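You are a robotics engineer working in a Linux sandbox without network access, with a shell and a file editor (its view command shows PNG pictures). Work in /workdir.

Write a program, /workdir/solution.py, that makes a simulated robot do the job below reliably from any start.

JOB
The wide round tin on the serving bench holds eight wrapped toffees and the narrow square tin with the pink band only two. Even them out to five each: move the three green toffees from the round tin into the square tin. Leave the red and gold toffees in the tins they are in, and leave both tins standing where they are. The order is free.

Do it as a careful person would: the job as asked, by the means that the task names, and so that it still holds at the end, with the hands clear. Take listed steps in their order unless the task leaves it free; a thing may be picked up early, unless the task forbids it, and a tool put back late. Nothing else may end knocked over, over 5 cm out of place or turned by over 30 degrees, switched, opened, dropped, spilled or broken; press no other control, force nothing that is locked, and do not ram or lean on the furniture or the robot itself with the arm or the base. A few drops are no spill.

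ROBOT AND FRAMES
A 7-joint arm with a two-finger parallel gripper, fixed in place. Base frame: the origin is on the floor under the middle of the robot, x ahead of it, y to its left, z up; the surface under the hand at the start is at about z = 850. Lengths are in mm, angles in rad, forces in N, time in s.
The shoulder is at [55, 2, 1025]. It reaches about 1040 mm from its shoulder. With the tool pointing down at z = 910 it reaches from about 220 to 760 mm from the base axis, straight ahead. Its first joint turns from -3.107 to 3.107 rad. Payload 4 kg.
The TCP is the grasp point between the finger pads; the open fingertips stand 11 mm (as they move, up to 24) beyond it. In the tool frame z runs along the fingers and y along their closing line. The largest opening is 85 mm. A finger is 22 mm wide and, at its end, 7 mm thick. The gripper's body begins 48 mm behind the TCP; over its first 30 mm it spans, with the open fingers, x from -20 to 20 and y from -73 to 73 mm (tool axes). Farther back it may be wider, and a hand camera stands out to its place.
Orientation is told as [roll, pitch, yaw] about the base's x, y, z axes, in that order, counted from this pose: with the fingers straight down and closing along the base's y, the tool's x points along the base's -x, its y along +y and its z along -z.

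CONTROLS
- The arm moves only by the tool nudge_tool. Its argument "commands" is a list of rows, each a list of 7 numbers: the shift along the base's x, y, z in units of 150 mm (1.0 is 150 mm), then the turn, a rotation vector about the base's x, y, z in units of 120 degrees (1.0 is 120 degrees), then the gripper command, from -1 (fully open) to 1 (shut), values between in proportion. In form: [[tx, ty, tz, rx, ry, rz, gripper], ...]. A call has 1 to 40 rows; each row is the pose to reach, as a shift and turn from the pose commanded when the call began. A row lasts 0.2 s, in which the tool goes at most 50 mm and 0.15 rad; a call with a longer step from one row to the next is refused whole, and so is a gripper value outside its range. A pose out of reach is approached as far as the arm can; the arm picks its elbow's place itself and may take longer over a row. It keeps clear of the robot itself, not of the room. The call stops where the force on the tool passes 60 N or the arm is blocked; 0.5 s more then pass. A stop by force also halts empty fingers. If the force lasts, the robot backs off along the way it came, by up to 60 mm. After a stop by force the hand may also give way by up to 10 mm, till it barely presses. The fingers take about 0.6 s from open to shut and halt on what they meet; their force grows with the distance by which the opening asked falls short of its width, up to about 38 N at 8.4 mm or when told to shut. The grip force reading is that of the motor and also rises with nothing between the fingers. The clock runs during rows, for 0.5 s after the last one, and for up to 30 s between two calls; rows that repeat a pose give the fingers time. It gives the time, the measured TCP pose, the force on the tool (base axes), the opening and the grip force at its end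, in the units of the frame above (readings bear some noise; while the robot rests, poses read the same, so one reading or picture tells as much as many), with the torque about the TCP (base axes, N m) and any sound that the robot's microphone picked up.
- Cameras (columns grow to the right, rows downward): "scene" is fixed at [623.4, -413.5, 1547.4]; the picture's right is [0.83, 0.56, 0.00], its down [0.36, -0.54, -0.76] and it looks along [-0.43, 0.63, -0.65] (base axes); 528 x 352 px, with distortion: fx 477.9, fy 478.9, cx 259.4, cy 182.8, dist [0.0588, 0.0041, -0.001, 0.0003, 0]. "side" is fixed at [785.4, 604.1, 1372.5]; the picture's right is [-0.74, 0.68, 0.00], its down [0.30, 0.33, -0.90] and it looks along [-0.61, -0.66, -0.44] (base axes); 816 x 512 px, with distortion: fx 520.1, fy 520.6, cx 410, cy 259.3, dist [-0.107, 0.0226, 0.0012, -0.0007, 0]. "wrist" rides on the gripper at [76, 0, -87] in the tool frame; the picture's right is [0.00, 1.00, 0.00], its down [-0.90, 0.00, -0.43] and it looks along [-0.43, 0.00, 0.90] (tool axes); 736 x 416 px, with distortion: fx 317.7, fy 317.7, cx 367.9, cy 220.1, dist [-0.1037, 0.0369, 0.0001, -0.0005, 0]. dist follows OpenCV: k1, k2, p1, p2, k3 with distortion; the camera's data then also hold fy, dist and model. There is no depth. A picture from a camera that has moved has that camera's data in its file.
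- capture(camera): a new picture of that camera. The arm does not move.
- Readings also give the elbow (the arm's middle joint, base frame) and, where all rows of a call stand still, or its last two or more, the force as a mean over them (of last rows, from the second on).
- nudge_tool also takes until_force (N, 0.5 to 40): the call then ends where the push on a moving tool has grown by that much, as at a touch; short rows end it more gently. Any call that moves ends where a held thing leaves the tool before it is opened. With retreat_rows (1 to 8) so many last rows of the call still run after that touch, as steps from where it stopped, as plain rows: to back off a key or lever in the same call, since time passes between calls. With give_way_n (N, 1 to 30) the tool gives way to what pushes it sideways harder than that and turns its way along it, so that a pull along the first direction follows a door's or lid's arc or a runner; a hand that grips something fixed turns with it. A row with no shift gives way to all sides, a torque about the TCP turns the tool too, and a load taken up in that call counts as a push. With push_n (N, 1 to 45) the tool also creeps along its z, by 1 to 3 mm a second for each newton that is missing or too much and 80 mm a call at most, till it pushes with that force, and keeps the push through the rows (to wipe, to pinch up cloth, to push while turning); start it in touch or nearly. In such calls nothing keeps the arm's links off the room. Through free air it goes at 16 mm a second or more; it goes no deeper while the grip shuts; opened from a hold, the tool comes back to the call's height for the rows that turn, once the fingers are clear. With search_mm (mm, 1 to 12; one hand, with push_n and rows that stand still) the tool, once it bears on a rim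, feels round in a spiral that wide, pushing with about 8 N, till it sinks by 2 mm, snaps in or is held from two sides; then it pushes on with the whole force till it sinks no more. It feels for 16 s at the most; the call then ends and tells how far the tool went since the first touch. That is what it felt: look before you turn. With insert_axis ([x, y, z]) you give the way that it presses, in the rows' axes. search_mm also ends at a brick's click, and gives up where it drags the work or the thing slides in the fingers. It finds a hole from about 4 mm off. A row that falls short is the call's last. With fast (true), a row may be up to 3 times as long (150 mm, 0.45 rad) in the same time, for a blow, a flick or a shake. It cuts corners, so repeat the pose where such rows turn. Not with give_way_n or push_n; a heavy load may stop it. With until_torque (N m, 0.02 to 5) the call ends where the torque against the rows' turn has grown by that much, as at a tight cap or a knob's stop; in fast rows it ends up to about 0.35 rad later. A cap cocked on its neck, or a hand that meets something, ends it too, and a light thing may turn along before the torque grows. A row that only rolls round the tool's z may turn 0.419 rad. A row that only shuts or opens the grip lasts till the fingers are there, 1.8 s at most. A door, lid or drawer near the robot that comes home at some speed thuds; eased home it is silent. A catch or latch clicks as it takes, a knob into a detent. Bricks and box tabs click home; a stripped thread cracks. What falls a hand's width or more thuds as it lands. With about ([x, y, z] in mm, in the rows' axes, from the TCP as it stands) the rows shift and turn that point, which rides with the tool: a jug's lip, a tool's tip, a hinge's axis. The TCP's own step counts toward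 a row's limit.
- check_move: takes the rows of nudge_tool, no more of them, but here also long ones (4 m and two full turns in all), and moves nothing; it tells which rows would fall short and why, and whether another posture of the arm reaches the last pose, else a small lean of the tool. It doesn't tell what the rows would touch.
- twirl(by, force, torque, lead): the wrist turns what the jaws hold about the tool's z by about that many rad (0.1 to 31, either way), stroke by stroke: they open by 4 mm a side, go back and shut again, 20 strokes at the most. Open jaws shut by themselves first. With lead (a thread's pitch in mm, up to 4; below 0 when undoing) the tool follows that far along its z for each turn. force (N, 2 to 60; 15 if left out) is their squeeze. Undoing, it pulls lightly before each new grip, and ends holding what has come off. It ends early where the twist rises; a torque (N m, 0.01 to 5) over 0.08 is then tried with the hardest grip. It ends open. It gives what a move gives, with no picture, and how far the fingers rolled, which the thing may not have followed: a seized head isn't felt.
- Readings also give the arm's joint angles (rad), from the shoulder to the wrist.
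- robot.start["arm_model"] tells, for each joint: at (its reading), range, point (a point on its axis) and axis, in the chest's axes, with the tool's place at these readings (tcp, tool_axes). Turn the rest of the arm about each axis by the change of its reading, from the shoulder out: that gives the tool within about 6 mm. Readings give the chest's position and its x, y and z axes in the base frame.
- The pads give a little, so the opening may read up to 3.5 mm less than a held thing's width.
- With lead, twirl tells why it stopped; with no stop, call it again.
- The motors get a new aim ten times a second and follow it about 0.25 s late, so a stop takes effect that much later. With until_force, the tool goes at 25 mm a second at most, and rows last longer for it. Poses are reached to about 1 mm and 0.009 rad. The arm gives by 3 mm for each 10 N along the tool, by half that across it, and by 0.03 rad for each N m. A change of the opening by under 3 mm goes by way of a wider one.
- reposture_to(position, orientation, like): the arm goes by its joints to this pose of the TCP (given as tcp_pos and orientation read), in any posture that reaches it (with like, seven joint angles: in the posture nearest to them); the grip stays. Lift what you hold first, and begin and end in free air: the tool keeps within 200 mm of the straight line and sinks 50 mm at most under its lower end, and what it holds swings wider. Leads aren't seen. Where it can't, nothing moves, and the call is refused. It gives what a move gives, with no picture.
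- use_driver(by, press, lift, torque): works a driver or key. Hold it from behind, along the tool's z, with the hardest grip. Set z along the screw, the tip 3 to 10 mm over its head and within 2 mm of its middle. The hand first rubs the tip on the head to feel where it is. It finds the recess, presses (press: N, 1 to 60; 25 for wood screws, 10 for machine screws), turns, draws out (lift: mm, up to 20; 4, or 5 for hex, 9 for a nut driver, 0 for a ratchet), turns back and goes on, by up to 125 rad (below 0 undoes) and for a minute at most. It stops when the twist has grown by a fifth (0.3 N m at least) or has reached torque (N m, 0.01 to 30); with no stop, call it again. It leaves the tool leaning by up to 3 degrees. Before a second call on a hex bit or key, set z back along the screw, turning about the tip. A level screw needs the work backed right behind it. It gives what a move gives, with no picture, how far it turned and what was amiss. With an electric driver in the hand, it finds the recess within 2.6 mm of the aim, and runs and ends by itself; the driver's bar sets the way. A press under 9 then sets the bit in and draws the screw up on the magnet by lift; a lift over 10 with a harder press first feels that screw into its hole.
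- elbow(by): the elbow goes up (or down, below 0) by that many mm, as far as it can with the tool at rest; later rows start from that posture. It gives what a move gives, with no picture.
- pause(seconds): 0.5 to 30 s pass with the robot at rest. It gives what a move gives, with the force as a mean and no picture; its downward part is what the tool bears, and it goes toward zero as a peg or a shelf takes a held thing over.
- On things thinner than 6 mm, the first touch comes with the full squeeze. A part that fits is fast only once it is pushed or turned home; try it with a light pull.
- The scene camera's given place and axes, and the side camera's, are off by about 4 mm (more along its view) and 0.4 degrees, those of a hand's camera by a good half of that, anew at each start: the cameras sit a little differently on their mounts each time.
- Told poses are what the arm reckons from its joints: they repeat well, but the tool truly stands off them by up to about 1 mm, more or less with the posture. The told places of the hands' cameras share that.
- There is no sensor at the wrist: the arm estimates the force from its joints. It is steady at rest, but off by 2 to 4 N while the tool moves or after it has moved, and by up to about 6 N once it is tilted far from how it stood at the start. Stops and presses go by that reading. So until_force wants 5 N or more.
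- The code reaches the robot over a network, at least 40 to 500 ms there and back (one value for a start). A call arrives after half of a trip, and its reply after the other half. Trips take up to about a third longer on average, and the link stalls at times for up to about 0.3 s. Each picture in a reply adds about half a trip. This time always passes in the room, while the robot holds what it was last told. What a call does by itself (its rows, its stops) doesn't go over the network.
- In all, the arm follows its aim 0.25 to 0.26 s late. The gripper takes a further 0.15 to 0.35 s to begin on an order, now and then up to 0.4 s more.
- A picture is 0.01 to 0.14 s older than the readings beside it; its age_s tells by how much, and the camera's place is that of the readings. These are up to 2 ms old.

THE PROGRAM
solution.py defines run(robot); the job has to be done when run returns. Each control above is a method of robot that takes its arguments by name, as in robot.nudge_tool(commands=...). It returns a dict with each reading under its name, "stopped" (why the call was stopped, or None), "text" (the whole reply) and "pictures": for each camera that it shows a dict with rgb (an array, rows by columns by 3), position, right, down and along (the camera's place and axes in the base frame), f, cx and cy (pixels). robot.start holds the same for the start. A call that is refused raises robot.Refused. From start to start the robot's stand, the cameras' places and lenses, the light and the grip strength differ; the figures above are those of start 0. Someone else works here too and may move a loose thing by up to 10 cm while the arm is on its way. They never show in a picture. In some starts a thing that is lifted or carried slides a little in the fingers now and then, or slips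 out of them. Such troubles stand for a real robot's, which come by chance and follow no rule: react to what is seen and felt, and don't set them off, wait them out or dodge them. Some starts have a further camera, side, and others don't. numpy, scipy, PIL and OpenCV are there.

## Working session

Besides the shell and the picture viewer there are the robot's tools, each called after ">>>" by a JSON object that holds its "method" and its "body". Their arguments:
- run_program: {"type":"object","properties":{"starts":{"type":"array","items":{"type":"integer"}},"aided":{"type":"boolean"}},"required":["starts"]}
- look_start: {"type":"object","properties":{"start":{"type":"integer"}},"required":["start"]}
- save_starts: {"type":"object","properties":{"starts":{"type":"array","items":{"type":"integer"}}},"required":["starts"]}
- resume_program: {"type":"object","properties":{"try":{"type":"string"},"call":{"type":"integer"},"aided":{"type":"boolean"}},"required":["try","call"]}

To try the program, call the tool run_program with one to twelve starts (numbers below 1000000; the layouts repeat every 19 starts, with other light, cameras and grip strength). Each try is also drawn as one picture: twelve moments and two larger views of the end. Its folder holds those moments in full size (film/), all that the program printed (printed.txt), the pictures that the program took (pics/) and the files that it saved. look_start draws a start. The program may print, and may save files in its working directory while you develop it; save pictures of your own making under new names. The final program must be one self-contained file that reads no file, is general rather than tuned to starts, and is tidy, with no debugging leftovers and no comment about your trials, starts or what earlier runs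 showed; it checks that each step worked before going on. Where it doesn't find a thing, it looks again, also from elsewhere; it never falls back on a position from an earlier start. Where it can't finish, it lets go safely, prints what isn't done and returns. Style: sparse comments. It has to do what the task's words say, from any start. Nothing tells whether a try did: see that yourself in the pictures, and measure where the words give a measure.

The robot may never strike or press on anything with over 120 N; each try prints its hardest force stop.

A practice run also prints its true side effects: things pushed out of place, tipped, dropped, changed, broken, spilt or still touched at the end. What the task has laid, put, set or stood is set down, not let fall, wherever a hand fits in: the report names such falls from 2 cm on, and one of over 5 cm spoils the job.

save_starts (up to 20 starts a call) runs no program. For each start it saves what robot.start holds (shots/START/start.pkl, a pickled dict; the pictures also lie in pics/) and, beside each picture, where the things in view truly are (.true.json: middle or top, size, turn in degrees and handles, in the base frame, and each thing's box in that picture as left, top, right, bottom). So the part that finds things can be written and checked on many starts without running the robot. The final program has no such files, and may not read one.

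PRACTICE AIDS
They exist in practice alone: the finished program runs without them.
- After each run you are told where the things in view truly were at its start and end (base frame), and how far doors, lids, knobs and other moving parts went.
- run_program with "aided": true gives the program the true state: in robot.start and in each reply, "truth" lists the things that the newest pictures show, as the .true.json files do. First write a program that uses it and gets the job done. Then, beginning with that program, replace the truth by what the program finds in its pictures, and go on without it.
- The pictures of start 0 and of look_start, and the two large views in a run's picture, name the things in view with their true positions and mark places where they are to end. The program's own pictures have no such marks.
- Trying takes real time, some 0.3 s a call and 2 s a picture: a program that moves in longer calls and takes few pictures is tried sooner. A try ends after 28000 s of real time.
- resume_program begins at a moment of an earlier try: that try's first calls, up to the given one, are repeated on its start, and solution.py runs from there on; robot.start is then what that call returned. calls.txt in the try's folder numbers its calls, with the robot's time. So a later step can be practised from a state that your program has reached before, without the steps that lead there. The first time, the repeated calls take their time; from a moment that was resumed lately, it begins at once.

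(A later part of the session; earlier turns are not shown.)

>>> {"method": "run_program", "body": {"starts": [112,113,114,115,116,117,118,119,120,121,122,123]}}

```text
start 112: the program ran to its end; ended at 132 s after 69 calls; force stops 0; side effects: none; picture: runs/021_start112/film.png
truly, at the start (base frame, mm): wrapped toffee middle [448.0, 300.0, 860.0], turned 0.0 degrees; empty tea tin middle [420.0, 50.0, 906.0], turned 0.0 degrees; wrapped toffee middle [405.0, 326.0, 860.0], turned 0.0 degrees; wrapped toffee middle [405.0, 274.0, 860.0], turned 0.0 degrees; wrapped toffee middle [420.0, 66.0, 860.0], turned 0.0 degrees; tea bag middle [565.0, -15.0, 853.0]; mug middle [630.0, -90.0, 897.0], turned -110.0 degrees; mug middle [610.0, -220.0, 897.0], turned -60.0 degrees; tea bag middle [575.0, 60.0, 853.0]
truly, at the end (base frame, mm): wrapped toffee middle [405.0, 60.0, 872.0], turned -24.0 degrees; empty tea tin middle [420.0, 50.0, 906.0], turned 0.0 degrees; wrapped toffee middle [426.0, 39.0, 865.0], turned 8.0 degrees; wrapped toffee middle [401.0, 50.0, 860.0], turned 2.0 degrees; tin of toffees middle [420.0, 300.0, 888.0], turned 0.0 degrees; wrapped toffee middle [363.0, 267.0, 860.0], turned -63.0 degrees; wrapped toffee middle [376.0, 349.0, 860.0], turned -130.0 degrees; wrapped toffee middle [400.0, 237.0, 860.0], turned -9.0 degrees; wrapped toffee middle [420.0, 366.0, 860.0], turned 180.0 degrees; wrapped toffee middle [485.0, 314.0, 860.0], turned 111.0 degrees; coffee capsule middle [580.0, 440.0, 863.0], turned 25.0 degrees; cream candle button middle [620.0, 519.0, 887.0], slid to -0.0 (shut 0.0, open 2.0); coffee capsule middle [665.0, 440.0, 863.0], turned 25.0 degrees; tea bag middle [575.0, 60.0, 853.0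]; battery candle middle [620.0, 530.0, 879.0], turned 0.0 degrees
truly, parts that move: cream candle button slides from 0 (shut) to 2 (open) mm: -0 at the start, -0 to -0 on the way, -0 at the end
Done: the three green toffees are in the square tin.

start 113: the program ran to its end; ended at 130 s after 69 calls; force stops 0; side effects: none; picture: runs/021_start113/film.png
truly, at the start (base frame, mm): wrapped toffee middle [448.0, 300.0, 860.0], turned 0.0 degrees; empty tea tin middle [420.0, 50.0, 906.0], turned 0.0 degrees; wrapped toffee middle [405.0, 326.0, 860.0], turned 0.0 degrees; wrapped toffee middle [405.0, 274.0, 860.0], turned 0.0 degrees; wrapped toffee middle [420.0, 66.0, 860.0], turned 0.0 degrees; tea bag middle [565.0, -15.0, 853.0]; mug middle [630.0, -90.0, 897.0], turned -110.0 degrees; mug middle [610.0, -220.0, 897.0], turned -60.0 degrees; tea bag middle [575.0, 60.0, 853.0]; wrapped toffee middle [400.0, 237.0, 860.0], turned -9.0 degrees
truly, at the end (base frame, mm): wrapped toffee middle [408.0, 51.0, 861.0], turned 73.0 degrees; empty tea tin middle [420.0, 50.0, 906.0], turned 0.0 degrees; wrapped toffee middle [427.0, 32.0, 874.0], turned -70.0 degrees; wrapped toffee middle [431.0, 46.0, 861.0], turned -35.0 degrees; tin of toffees middle [420.0, 300.0, 888.0], turned 0.0 degrees; wrapped toffee middle [363.0, 267.0, 860.0], turned -63.0 degrees; wrapped toffee middle [376.0, 349.0, 860.0], turned -130.0 degrees; wrapped toffee middle [400.0, 237.0, 860.0], turned -9.0 degrees; wrapped toffee middle [420.0, 366.0, 860.0], turned 180.0 degrees; wrapped toffee middle [485.0, 314.0, 860.0], turned 111.0 degrees; coffee capsule middle [580.0, 440.0, 863.0], turned 25.0 degrees; cream candle button middle [620.0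, 519.0, 887.0], slid to -0.0 (shut 0.0, open 2.0); coffee capsule middle [665.0, 440.0, 863.0], turned 25.0 degrees; tea bag middle [575.0, 60.0, 853.0]; battery candle middle [620.0, 530.0, 879.0], turned 0.0 degrees
truly, parts that move: cream candle button slides from 0 (shut) to 2 (open) mm: -0 at the start, -0 to -0 on the way, -0 at the end
Done: the three green toffees are in the square tin.

start 114: the program ran to its end; ended at 120 s after 69 calls; force stops 0; side effects: none; picture: runs/021_start114/film.png
truly, at the start (base frame, mm): wrapped toffee middle [448.0, 250.0, 860.0], turned 0.0 degrees; empty tea tin middle [420.0, 0.0, 906.0], turned 0.0 degrees; wrapped toffee middle [405.0, 276.0, 860.0], turned 0.0 degrees; wrapped toffee middle [405.0, 224.0, 860.0], turned 0.0 degrees; wrapped toffee middle [376.0, 299.0, 860.0], turned -130.0 degrees; wrapped toffee middle [363.0, 217.0, 860.0], turned -63.0 degrees; tin of toffees middle [420.0, 250.0, 888.0], turned 0.0 degrees; wrapped toffee middle [420.0, 316.0, 860.0], turned 180.0 degrees; wrapped toffee middle [400.0, 187.0, 860.0], turned -9.0 degrees; wrapped toffee middle [485.0, 264.0, 860.0], turned 111.0 degrees
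truly, at the end (base frame, mm): wrapped toffee middle [397.0, 9.0, 860.0], turned 85.0 degrees; empty tea tin middle [420.0, 0.0, 906.0], turned 0.0 degrees; wrapped toffee middle [421.0, 26.0, 873.0], turned -2.0 degrees; wrapped toffee middle [427.0, 3.0, 860.0], turned -8.0 degrees; tin of toffees middle [420.0, 250.0, 888.0], turned 0.0 degrees; wrapped toffee middle [363.0, 217.0, 860.0], turned -63.0 degrees; wrapped toffee middle [376.0, 299.0, 860.0], turned -130.0 degrees; wrapped toffee middle [400.0, 187.0, 860.0], turned -9.0 degrees; wrapped toffee middle [420.0, 316.0, 860.0], turned 180.0 degrees; wrapped toffee middle [485.0, 264.0, 860.0], turned 111.0 degrees; coffee capsule middle [580.0, 390.0, 863.0], turned 25.0 degrees; wrapped toffee middle [420.0, -18.0, 860.0], turned -1.0 degrees; cream candle button middle [620.0, 469.0, 887.0], slid to -0.0 (shut 0.0, open 2.0); coffee capsule middle [665.0, 390.0, 863.0], turned 25.0 degrees; tea bag middle [575.0, 10.0, 853.0]; battery candle middle [620.0, 480.0, 879.0], turned 0.0 degrees
truly, parts that move: cream candle button slides from 0 (shut) to 2 (open) mm: -0 at the start, -0 to -0 on the way, -0 at the end
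Done: the three green toffees are in the square tin.

start 115: the program ran to its end; ended at 129 s after 69 calls; force stops 0; side effects: none; picture: runs/021_start115/film.png
truly, at the start (base frame, mm): wrapped toffee middle [498.0, 250.0, 860.0], turned 0.0 degrees; empty tea tin middle [470.0, 0.0, 906.0], turned 0.0 degrees; wrapped toffee middle [455.0, 276.0, 860.0], turned 0.0 degrees; wrapped toffee middle [455.0, 224.0, 860.0], turned 0.0 degrees; wrapped toffee middle [450.0, 187.0, 860.0], turned -9.0 degrees; wrapped toffee middle [413.0, 217.0, 860.0], turned -63.0 degrees; tin of toffees middle [470.0, 250.0, 888.0], turned 0.0 degrees; wrapped toffee middle [426.0, 299.0, 860.0], turned -130.0 degrees; wrapped toffee middle [535.0, 264.0, 860.0], turned 111.0 degrees; wrapped toffee middle [470.0, 316.0, 860.0], turned 180.0 degrees; tea bag middle [625.0, 10.0, 853.0]; tea bag middle [615.0, -65.0, 853.0]
truly, at the end (base frame, mm): wrapped toffee middle [454.0, 24.0, 872.0], turned 12.0 degrees; empty tea tin middle [470.0, 0.0, 906.0], turned 0.0 degrees; wrapped toffee middle [465.0, 5.0, 871.0], turned 11.0 degrees; tin of toffees middle [470.0, 250.0, 888.0], turned 0.0 degrees; wrapped toffee middle [413.0, 217.0, 860.0], turned -63.0 degrees; wrapped toffee middle [426.0, 299.0, 860.0], turned -130.0 degrees; wrapped toffee middle [450.0, 187.0, 860.0], turned -9.0 degrees; wrapped toffee middle [470.0, 316.0, 860.0], turned -180.0 degrees; wrapped toffee middle [535.0, 264.0, 860.0], turned 111.0 degrees; coffee capsule middle [630.0, 390.0, 863.0], turned 25.0 degrees; coffee capsule middle [715.0, 390.0, 863.0], turned 25.0 degrees; tea bag middle [625.0, 10.0, 853.0]; battery candle middle [670.0, 480.0, 879.0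], turned 0.0 degrees
truly, parts that move: cream candle button slides from 0 (shut) to 2 (open) mm: -0 at the start, -0 to -0 on the way, -0 at the end; top serving bench drawer slides from 0 (shut) to 638 (open) mm: 0 at the start, 0 to 0 on the way, 0 at the end
Done: the three green toffees are in the square tin.

start 116: the program ran to its end; ended at 125 s after 69 calls; force stops 0; side effects: none; picture: runs/021_start116/film.png
truly, at the start (base frame, mm): wrapped toffee middle [448.0, 300.0, 860.0], turned 0.0 degrees; empty tea tin middle [420.0, 50.0, 906.0], turned 0.0 degrees; wrapped toffee middle [405.0, 326.0, 860.0], turned 0.0 degrees; wrapped toffee middle [405.0, 274.0, 860.0], turned 0.0 degrees; wrapped toffee middle [420.0, 34.0, 860.0], turned 0.0 degrees; wrapped toffee middle [420.0, 66.0, 860.0], turned 0.0 degrees; tea bag middle [565.0, -15.0, 853.0]; tea bag middle [575.0, 60.0, 853.0]; wrapped toffee middle [400.0, 237.0, 860.0], turned -9.0 degrees; mug middle [630.0, -90.0, 897.0], turned -110.0 degrees; wrapped toffee middle [363.0, 267.0, 860.0], turned -63.0 degrees; tin of toffees middle [420.0, 300.0, 888.0], turned 0.0 degrees; mug middle [610.0, -220.0, 897.0], turned -60.0 degrees; wrapped toffee middle [485.0, 314.0, 860.0], turned 111.0 degrees; milk jug middle [730.0, 70.0, 900.0], turned -100.0 degrees; wrapped toffee middle [376.0, 349.0, 860.0], turned -130.0 degrees
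truly, at the end (base frame, mm): wrapped toffee middle [426.0, 52.0, 872.0], turned 39.0 degrees; empty tea tin middle [420.0, 50.0, 906.0], turned 0.0 degrees; wrapped toffee middle [413.0, 28.0, 872.0], turned -21.0 degrees; wrapped toffee middle [421.0, 49.0, 860.0], turned 3.0 degrees; tin of toffees middle [420.0, 300.0, 888.0], turned 0.0 degrees; wrapped toffee middle [363.0, 267.0, 860.0], turned -63.0 degrees; wrapped toffee middle [376.0, 349.0, 860.0], turned -130.0 degrees; wrapped toffee middle [400.0, 237.0, 860.0], turned -9.0 degrees; wrapped toffee middle [420.0, 366.0, 860.0], turned -180.0 degrees; wrapped toffee middle [485.0, 314.0, 860.0], turned 111.0 degrees; coffee capsule middle [580.0, 440.0, 863.0], turned 25.0 degrees; wrapped toffee middle [420.0, 33.0, 860.0], turned -1.0 degrees; cream candle button middle [620.0, 519.0, 887.0], slid to -0.0 (shut 0.0, open 2.0); coffee capsule middle [665.0, 440.0, 863.0], turned 25.0 degrees; tea bag middle [575.0, 60.0, 853.0]; battery candle middle [620.0, 530.0, 879.0], turned 0.0 degrees
truly, parts that move: cream candle button slides from 0 (shut) to 2 (open) mm: -0 at the start, -0 to -0 on the way, -0 at the end; top serving bench drawer slides from 0 (shut) to 638 (open) mm: 0 at the start, 0 to 0 on the way, 0 at the end
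Done: the three green toffees are in the square tin.

start 117: the program ran to its end; ended at 127 s after 69 calls; force stops 0; side effects: none; picture: runs/021_start117/film.png
truly, at the start (base frame, mm): wrapped toffee middle [448.0, 250.0, 860.0], turned 0.0 degrees; empty tea tin middle [420.0, 0.0, 906.0], turned 0.0 degrees; wrapped toffee middle [405.0, 276.0, 860.0], turned 0.0 degrees; wrapped toffee middle [405.0, 224.0, 860.0], turned 0.0 degrees; wrapped toffee middle [420.0, 16.0, 860.0], turned 0.0 degrees; wrapped toffee middle [420.0, -16.0, 860.0], turned 0.0 degrees; wrapped toffee middle [400.0, 187.0, 860.0], turned -9.0 degrees; wrapped toffee middle [363.0, 217.0, 860.0], turned -63.0 degrees; tin of toffees middle [420.0, 250.0, 888.0], turned 0.0 degrees; wrapped toffee middle [485.0, 264.0, 860.0], turned 111.0 degrees; wrapped toffee middle [376.0, 299.0, 860.0], turned -130.0 degrees; tea bag middle [575.0, 10.0, 853.0]; wrapped toffee middle [420.0, 316.0, 860.0], turned 180.0 degrees; tea bag middle [565.0, -65.0, 853.0]
truly, at the end (base frame, mm): wrapped toffee middle [423.0, -21.0, 872.0], turned 10.0 degrees; empty tea tin middle [420.0, 0.0, 906.0], turned 0.0 degrees; wrapped toffee middle [446.0, -6.0, 869.0], turned -140.0 degrees; wrapped toffee middle [415.0, 0.0, 861.0], turned 17.0 degrees; tin of toffees middle [420.0, 250.0, 888.0], turned 0.0 degrees; wrapped toffee middle [363.0, 217.0, 860.0], turned -63.0 degrees; wrapped toffee middle [376.0, 299.0, 860.0], turned -130.0 degrees; wrapped toffee middle [400.0, 187.0, 860.0], turned -9.0 degrees; wrapped toffee middle [420.0, 316.0, 860.0], turned 180.0 degrees; wrapped toffee middle [485.0, 264.0, 860.0], turned 111.0 degrees; wrapped toffee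 middle [419.0, 24.0, 861.0], turned -7.0 degrees; coffee capsule middle [580.0, 390.0, 863.0], turned 25.0 degrees; coffee capsule middle [665.0, 390.0, 863.0], turned 25.0 degrees; tea bag middle [575.0, 10.0, 853.0]; battery candle middle [620.0, 480.0, 879.0], turned 0.0 degrees
truly, parts that move: cream candle button slides from 0 (shut) to 2 (open) mm: -0 at the start, -0 to -0 on the way, -0 at the end
Done: the three green toffees are in the square tin.

start 118: the program ran to its end; ended at 149 s after 69 calls; force stops 0; side effects: none; picture: runs/021_start118/film.png
truly, at the start (base frame, mm): wrapped toffee middle [498.0, 250.0, 860.0], turned 0.0 degrees; empty tea tin middle [470.0, 0.0, 906.0], turned 0.0 degrees; wrapped toffee middle [455.0, 276.0, 860.0], turned 0.0 degrees; wrapped toffee middle [455.0, 224.0, 860.0], turned 0.0 degrees; wrapped toffee middle [426.0, 299.0, 860.0], turned -130.0 degrees; tin of toffees middle [470.0, 250.0, 888.0], turned 0.0 degrees; wrapped toffee middle [413.0, 217.0, 860.0], turned -63.0 degrees; wrapped toffee middle [470.0, 316.0, 860.0], turned 180.0 degrees; wrapped toffee middle [450.0, 187.0, 860.0], turned -9.0 degrees; wrapped toffee middle [535.0, 264.0, 860.0], turned 111.0 degrees; coffee capsule middle [630.0, 390.0, 863.0], turned 25.0 degrees
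truly, at the end (base frame, mm): wrapped toffee middle [457.0, -10.0, 866.0], turned 12.0 degrees; empty tea tin middle [470.0, 0.0, 906.0], turned 0.0 degrees; wrapped toffee middle [493.0, -12.0, 865.0], turned 79.0 degrees; wrapped toffee middle [471.0, 6.0, 860.0], turned -1.0 degrees; tin of toffees middle [470.0, 250.0, 888.0], turned 0.0 degrees; wrapped toffee middle [413.0, 217.0, 860.0], turned -63.0 degrees; wrapped toffee middle [426.0, 299.0, 860.0], turned -130.0 degrees; wrapped toffee middle [450.0, 187.0, 860.0], turned -9.0 degrees; wrapped toffee middle [470.0, 316.0, 860.0], turned -180.0 degrees; wrapped toffee middle [535.0, 264.0, 860.0], turned 111.0 degrees; wrapped toffee middle [470.0, 21.0, 860.0], turned -1.0 degrees; coffee capsule middle [630.0, 390.0, 863.0], turned 25.0 degrees; coffee capsule middle [715.0, 390.0, 863.0], turned 25.0 degrees; tea bag middle [625.0, 10.0, 853.0]; battery candle middle [670.0, 480.0, 879.0], turned 0.0 degrees
truly, parts that move: cream candle button slides from 0 (shut) to 2 (open) mm: -0 at the start, -0 to -0 on the way, -0 at the end; top serving bench drawer slides from 0 (shut) to 638 (open) mm: 0 at the start, 0 to 0 on the way, 0 at the end
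Done: the three green toffees are in the square tin.

start 119: the program ran to its end; ended at 133 s after 69 calls; force stops 0; side effects: none; picture: runs/021_start119/film.png
truly, at the start (base frame, mm): wrapped toffee middle [448.0, 300.0, 860.0], turned 0.0 degrees; empty tea tin middle [420.0, 50.0, 906.0], turned 0.0 degrees; wrapped toffee middle [405.0, 326.0, 860.0], turned 0.0 degrees; wrapped toffee middle [405.0, 274.0, 860.0], turned 0.0 degrees; wrapped toffee middle [363.0, 267.0, 860.0], turned -63.0 degrees; wrapped toffee middle [376.0, 349.0, 860.0], turned -130.0 degrees; tin of toffees middle [420.0, 300.0, 888.0], turned 0.0 degrees; wrapped toffee middle [400.0, 237.0, 860.0], turned -9.0 degrees; wrapped toffee middle [420.0, 366.0, 860.0], turned 180.0 degrees; wrapped toffee middle [485.0, 314.0, 860.0], turned 111.0 degrees
truly, at the end (base frame, mm): wrapped toffee middle [420.0, 41.0, 875.0], turned 2.0 degrees; empty tea tin middle [420.0, 50.0, 906.0], turned 0.0 degrees; wrapped toffee middle [420.0, 56.0, 860.0], turned 1.0 degrees; tin of toffees middle [420.0, 300.0, 888.0], turned 0.0 degrees; wrapped toffee middle [363.0, 267.0, 860.0], turned -63.0 degrees; wrapped toffee middle [376.0, 349.0, 860.0], turned -130.0 degrees; wrapped toffee middle [400.0, 237.0, 860.0], turned -9.0 degrees; wrapped toffee middle [420.0, 366.0, 860.0], turned 180.0 degrees; wrapped toffee middle [485.0, 314.0, 860.0], turned 111.0 degrees; coffee capsule middle [580.0, 440.0, 863.0], turned 25.0 degrees; cream candle button middle [620.0, 519.0, 887.0], slid to -0.0 (shut 0.0, open 2.0); coffee capsule middle [665.0, 440.0, 863.0], turned 25.0 degrees; tea bag middle [575.0, 60.0, 853.0]; battery candle middle [620.0,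 530.0, 879.0], turned 0.0 degrees
truly, parts that move: cream candle button slides from 0 (shut) to 2 (open) mm: -0 at the start, -0 to -0 on the way, -0 at the end; top serving bench drawer slides from 0 (shut) to 638 (open) mm: 0 at the start, 0 to 0 on the way, 0 at the end
Done: the three green toffees are in the square tin.

start 120: the program ran to its end; ended at 124 s after 69 calls; force stops 0; side effects: none; picture: runs/021_start120/film.png
truly, at the start (base frame, mm): wrapped toffee middle [448.0, 250.0, 860.0], turned 0.0 degrees; empty tea tin middle [420.0, 0.0, 906.0], turned 0.0 degrees; wrapped toffee middle [405.0, 276.0, 860.0], turned 0.0 degrees; wrapped toffee middle [405.0, 224.0, 860.0], turned 0.0 degrees; wrapped toffee middle [376.0, 299.0, 860.0], turned -130.0 degrees; wrapped toffee middle [363.0, 217.0, 860.0], turned -63.0 degrees; tin of toffees middle [420.0, 250.0, 888.0], turned 0.0 degrees; wrapped toffee middle [420.0, 316.0, 860.0], turned 180.0 degrees; wrapped toffee middle [400.0, 187.0, 860.0], turned -9.0 degrees; wrapped toffee middle [485.0, 264.0, 860.0], turned 111.0 degrees
truly, at the end (base frame, mm): empty tea tin middle [420.0, 0.0, 906.0], turned 0.0 degrees; wrapped toffee middle [440.0, -7.0, 865.0], turned 77.0 degrees; wrapped toffee middle [413.0, -7.0, 861.0], turned 30.0 degrees; tin of toffees middle [420.0, 250.0, 888.0], turned 0.0 degrees; wrapped toffee middle [363.0, 217.0, 860.0], turned -63.0 degrees; wrapped toffee middle [376.0, 299.0, 860.0], turned -130.0 degrees; wrapped toffee middle [400.0, 187.0, 860.0], turned -9.0 degrees; wrapped toffee middle [420.0, 316.0, 860.0], turned -180.0 degrees; wrapped toffee middle [485.0, 264.0, 860.0], turned 111.0 degrees; coffee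 capsule middle [580.0, 390.0, 863.0], turned 25.0 degrees; cream candle button middle [620.0, 469.0, 887.0], slid to -0.0 (shut 0.0, open 2.0); coffee capsule middle [665.0, 390.0, 863.0], turned 25.0 degrees; tea bag middle [575.0, 10.0, 853.0]; battery candle middle [620.0, 480.0, 879.0], turned 0.0 degrees
truly, parts that move: cream candle button slides from 0 (shut) to 2 (open) mm: -0 at the start, -0 to -0 on the way, -0 at the end
Done: the three green toffees are in the square tin.

start 121: the program ran to its end; ended at 131 s after 69 calls; force stops 0; side effects: none; picture: runs/021_start121/film.png
truly, at the start (base frame, mm): wrapped toffee middle [498.0, 250.0, 860.0], turned 0.0 degrees; empty tea tin middle [470.0, 0.0, 906.0], turned 0.0 degrees; wrapped toffee middle [455.0, 276.0, 860.0], turned 0.0 degrees; wrapped toffee middle [455.0, 224.0, 860.0], turned 0.0 degrees; wrapped toffee middle [470.0, 16.0, 860.0], turned 0.0 degrees; wrapped toffee middle [470.0, -16.0, 860.0], turned 0.0 degrees; wrapped toffee middle [450.0, 187.0, 860.0], turned -9.0 degrees; wrapped toffee middle [413.0, 217.0, 860.0], turned -63.0 degrees; tin of toffees middle [470.0, 250.0, 888.0], turned 0.0 degrees; tea bag middle [625.0, 10.0, 853.0]; tea bag middle [615.0, -65.0, 853.0]; wrapped toffee middle [535.0, 264.0, 860.0], turned 111.0 degrees; wrapped toffee middle [426.0, 299.0, 860.0], turned -130.0 degrees; mug middle [680.0, -140.0, 897.0], turned -110.0 degrees; wrapped toffee middle [470.0, 316.0, 860.0], turned 180.0 degrees; milk jug middle [780.0, 20.0, 900.0], turned -100.0 degrees
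truly, at the end (base frame, mm): wrapped toffee middle [494.0, -13.0, 860.0], turned 83.0 degrees; empty tea tin middle [470.0, 0.0, 906.0], turned 0.0 degrees; wrapped toffee middle [447.0, 11.0, 861.0], turned 100.0 degrees; wrapped toffee middle [468.0, -6.0, 861.0], turned -45.0 degrees; tin of toffees middle [470.0, 250.0, 888.0], turned 0.0 degrees; wrapped toffee middle [413.0, 217.0, 860.0], turned -63.0 degrees; wrapped toffee middle [426.0, 299.0, 860.0], turned -130.0 degrees; wrapped toffee middle [450.0, 187.0, 860.0], turned -9.0 degrees; wrapped toffee middle [470.0, 316.0, 860.0], turned 180.0 degrees; wrapped toffee middle [535.0, 264.0, 860.0], turned 111.0 degrees; coffee capsule middle [630.0, 390.0, 863.0], turned 25.0 degrees; wrapped toffee middle [472.0, 16.0, 860.0], turned -1.0 degrees; wrapped toffee middle [470.0, -27.0, 861.0], turned -2.0 degrees; cream candle button middle [670.0, 469.0, 887.0], slid to -0.0 (shut 0.0, open 2.0); coffee capsule middle [715.0, 390.0, 863.0], turned 25.0 degrees; tea bag middle [625.0, 10.0, 853.0]
truly, parts that move: cream candle button slides from 0 (shut) to 2 (open) mm: -0 at the start, -0 to -0 on the way, -0 at the end
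Done: the three green toffees are in the square tin.

start 122: the program ran to its end; ended at 137 s after 69 calls; force stops 0; side effects: none; picture: runs/021_start122/film.png
truly, at the start (base frame, mm): wrapped toffee middle [448.0, 300.0, 860.0], turned 0.0 degrees; empty tea tin middle [420.0, 50.0, 906.0], turned 0.0 degrees; wrapped toffee middle [405.0, 326.0, 860.0], turned 0.0 degrees; wrapped toffee middle [405.0, 274.0, 860.0], turned 0.0 degrees; wrapped toffee middle [420.0, 66.0, 860.0], turned 0.0 degrees; wrapped toffee middle [420.0, 34.0, 860.0], turned 0.0 degrees; wrapped toffee middle [400.0, 237.0, 860.0], turned -9.0 degrees; wrapped toffee middle [363.0, 267.0, 860.0], turned -63.0 degrees; tin of toffees middle [420.0, 300.0, 888.0], turned 0.0 degrees; tea bag middle [575.0, 60.0, 853.0]; wrapped toffee middle [485.0, 314.0, 860.0], turned 111.0 degrees; wrapped toffee middle [376.0, 349.0, 860.0], turned -130.0 degrees; tea bag middle [565.0, -15.0, 853.0]; wrapped toffee middle [420.0, 366.0, 860.0], turned 180.0 degrees
truly, at the end (base frame, mm): wrapped toffee middle [400.0, 58.0, 861.0], turned -75.0 degrees; empty tea tin middle [420.0, 50.0, 906.0], turned 0.0 degrees; wrapped toffee middle [442.0, 51.0, 861.0], turned 96.0 degrees; wrapped toffee middle [419.0, 38.0, 861.0], turned 2.0 degrees; tin of toffees middle [420.0, 300.0, 888.0], turned 0.0 degrees; wrapped toffee middle [363.0, 267.0, 860.0], turned -63.0 degrees; wrapped toffee middle [376.0, 349.0, 860.0], turned -130.0 degrees; wrapped toffee middle [400.0, 237.0, 860.0], turned -9.0 degrees; wrapped toffee middle [420.0, 366.0, 860.0], turned -180.0 degrees; wrapped toffee middle [485.0, 314.0, 860.0], turned 111.0 degrees; coffee capsule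 middle [580.0, 440.0, 863.0], turned 25.0 degrees; cream candle button middle [620.0, 519.0, 887.0], slid to -0.0 (shut 0.0, open 2.0); coffee capsule middle [665.0, 440.0, 863.0], turned 25.0 degrees; tea bag middle [575.0, 60.0, 853.0]; battery candle middle [620.0, 530.0, 879.0], turned 0.0 degrees
truly, parts that move: cream candle button slides from 0 (shut) to 2 (open) mm: -0 at the start, -0 to -0 on the way, -0 at the end
Done: the three green toffees are in the square tin.

start 123: the program ran to its end; ended at 126 s after 69 calls; force stops 0; side effects: none; picture: runs/021_start123/film.png
truly, at the start (base frame, mm): wrapped toffee middle [498.0, 250.0, 860.0], turned 0.0 degrees; empty tea tin middle [470.0, 0.0, 906.0], turned 0.0 degrees; wrapped toffee middle [455.0, 276.0, 860.0], turned 0.0 degrees; wrapped toffee middle [455.0, 224.0, 860.0], turned 0.0 degrees; wrapped toffee middle [470.0, 16.0, 860.0], turned 0.0 degrees; wrapped toffee middle [470.0, -16.0, 860.0], turned 0.0 degrees; wrapped toffee middle [450.0, 187.0, 860.0], turned -9.0 degrees; wrapped toffee middle [413.0, 217.0, 860.0], turned -63.0 degrees; tin of toffees middle [470.0, 250.0, 888.0], turned 0.0 degrees; tea bag middle [625.0, 10.0, 853.0]; tea bag middle [615.0, -65.0, 853.0]; wrapped toffee middle [426.0, 299.0, 860.0], turned -130.0 degrees; wrapped toffee middle [535.0, 264.0, 860.0], turned 111.0 degrees; mug middle [680.0, -140.0, 897.0], turned -110.0 degrees; wrapped toffee middle [470.0, 316.0, 860.0], turned 180.0 degrees
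truly, at the end (base frame, mm): wrapped toffee middle [470.0, 0.0, 884.0], turned 0.0 degrees; empty tea tin middle [470.0, 0.0, 906.0], turned 0.0 degrees; wrapped toffee middle [474.0, 0.0, 872.0], turned 38.0 degrees; wrapped toffee middle [470.0, 2.0, 860.0], turned 4.0 degrees; tin of toffees middle [470.0, 250.0, 888.0], turned 0.0 degrees; wrapped toffee middle [413.0, 217.0, 860.0], turned -63.0 degrees; wrapped toffee middle [426.0, 299.0, 860.0], turned -130.0 degrees; wrapped toffee middle [450.0, 187.0, 860.0], turned -9.0 degrees; wrapped toffee middle [470.0, 316.0, 860.0], turned -180.0 degrees; wrapped toffee middle [535.0, 264.0, 860.0], turned 111.0 degrees; wrapped toffee middle [470.0, 18.0, 860.0], turned 3.0 degrees; coffee capsule middle [630.0, 390.0, 863.0], turned 25.0 degrees; cream candle button middle [670.0, 469.0, 887.0], slid to -0.0 (shut 0.0, open 2.0); coffee capsule middle [715.0, 390.0, 863.0], turned 25.0 degrees; tea bag middle [625.0, 10.0, 853.0]; battery candle middle [670.0, 480.0, 879.0], turned 0.0 degrees
truly, parts that move: cream candle button slides from 0 (shut) to 2 (open) mm: -0 at the start, -0 to -0 on the way, -0 at the end
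Done: the three green toffees are in the square tin.
```

```bash
cd /workdir && cat > t13.py <<'E'
import glob,sys,numpy as np
from PIL import Image,ImageDraw
runs=sorted(glob.glob(f'runs/{sys.argv[1]}_start*'))
W=Image.new('RGB',(3*520,4*260))
for i,r in enumerate(runs):
    P=sorted(glob.glob(r+'/pics/*_wrist.png'))
    a=np.array(Image.open(P[-2]).convert('RGB'))[28:168,298:438]/255
    sq=Image.fromarray((a**0.55*255).astype('uint8')).resize((260,260),Image.LANCZOS)
    ro=Image.open(P[-1]).convert('RGB').crop((238,0,498,260))
    x,y=(i%3)*520,(i//3)*260
    W.paste(sq,(x,y)); W.paste(ro,(x+260,y)); ImageDraw.Draw(W).text((x+3,y+3),r[-8:],fill=(255,255,0))
W.save('/tmp/m.png')
E
python3 t13.py 021
```

```text
(no output)
```

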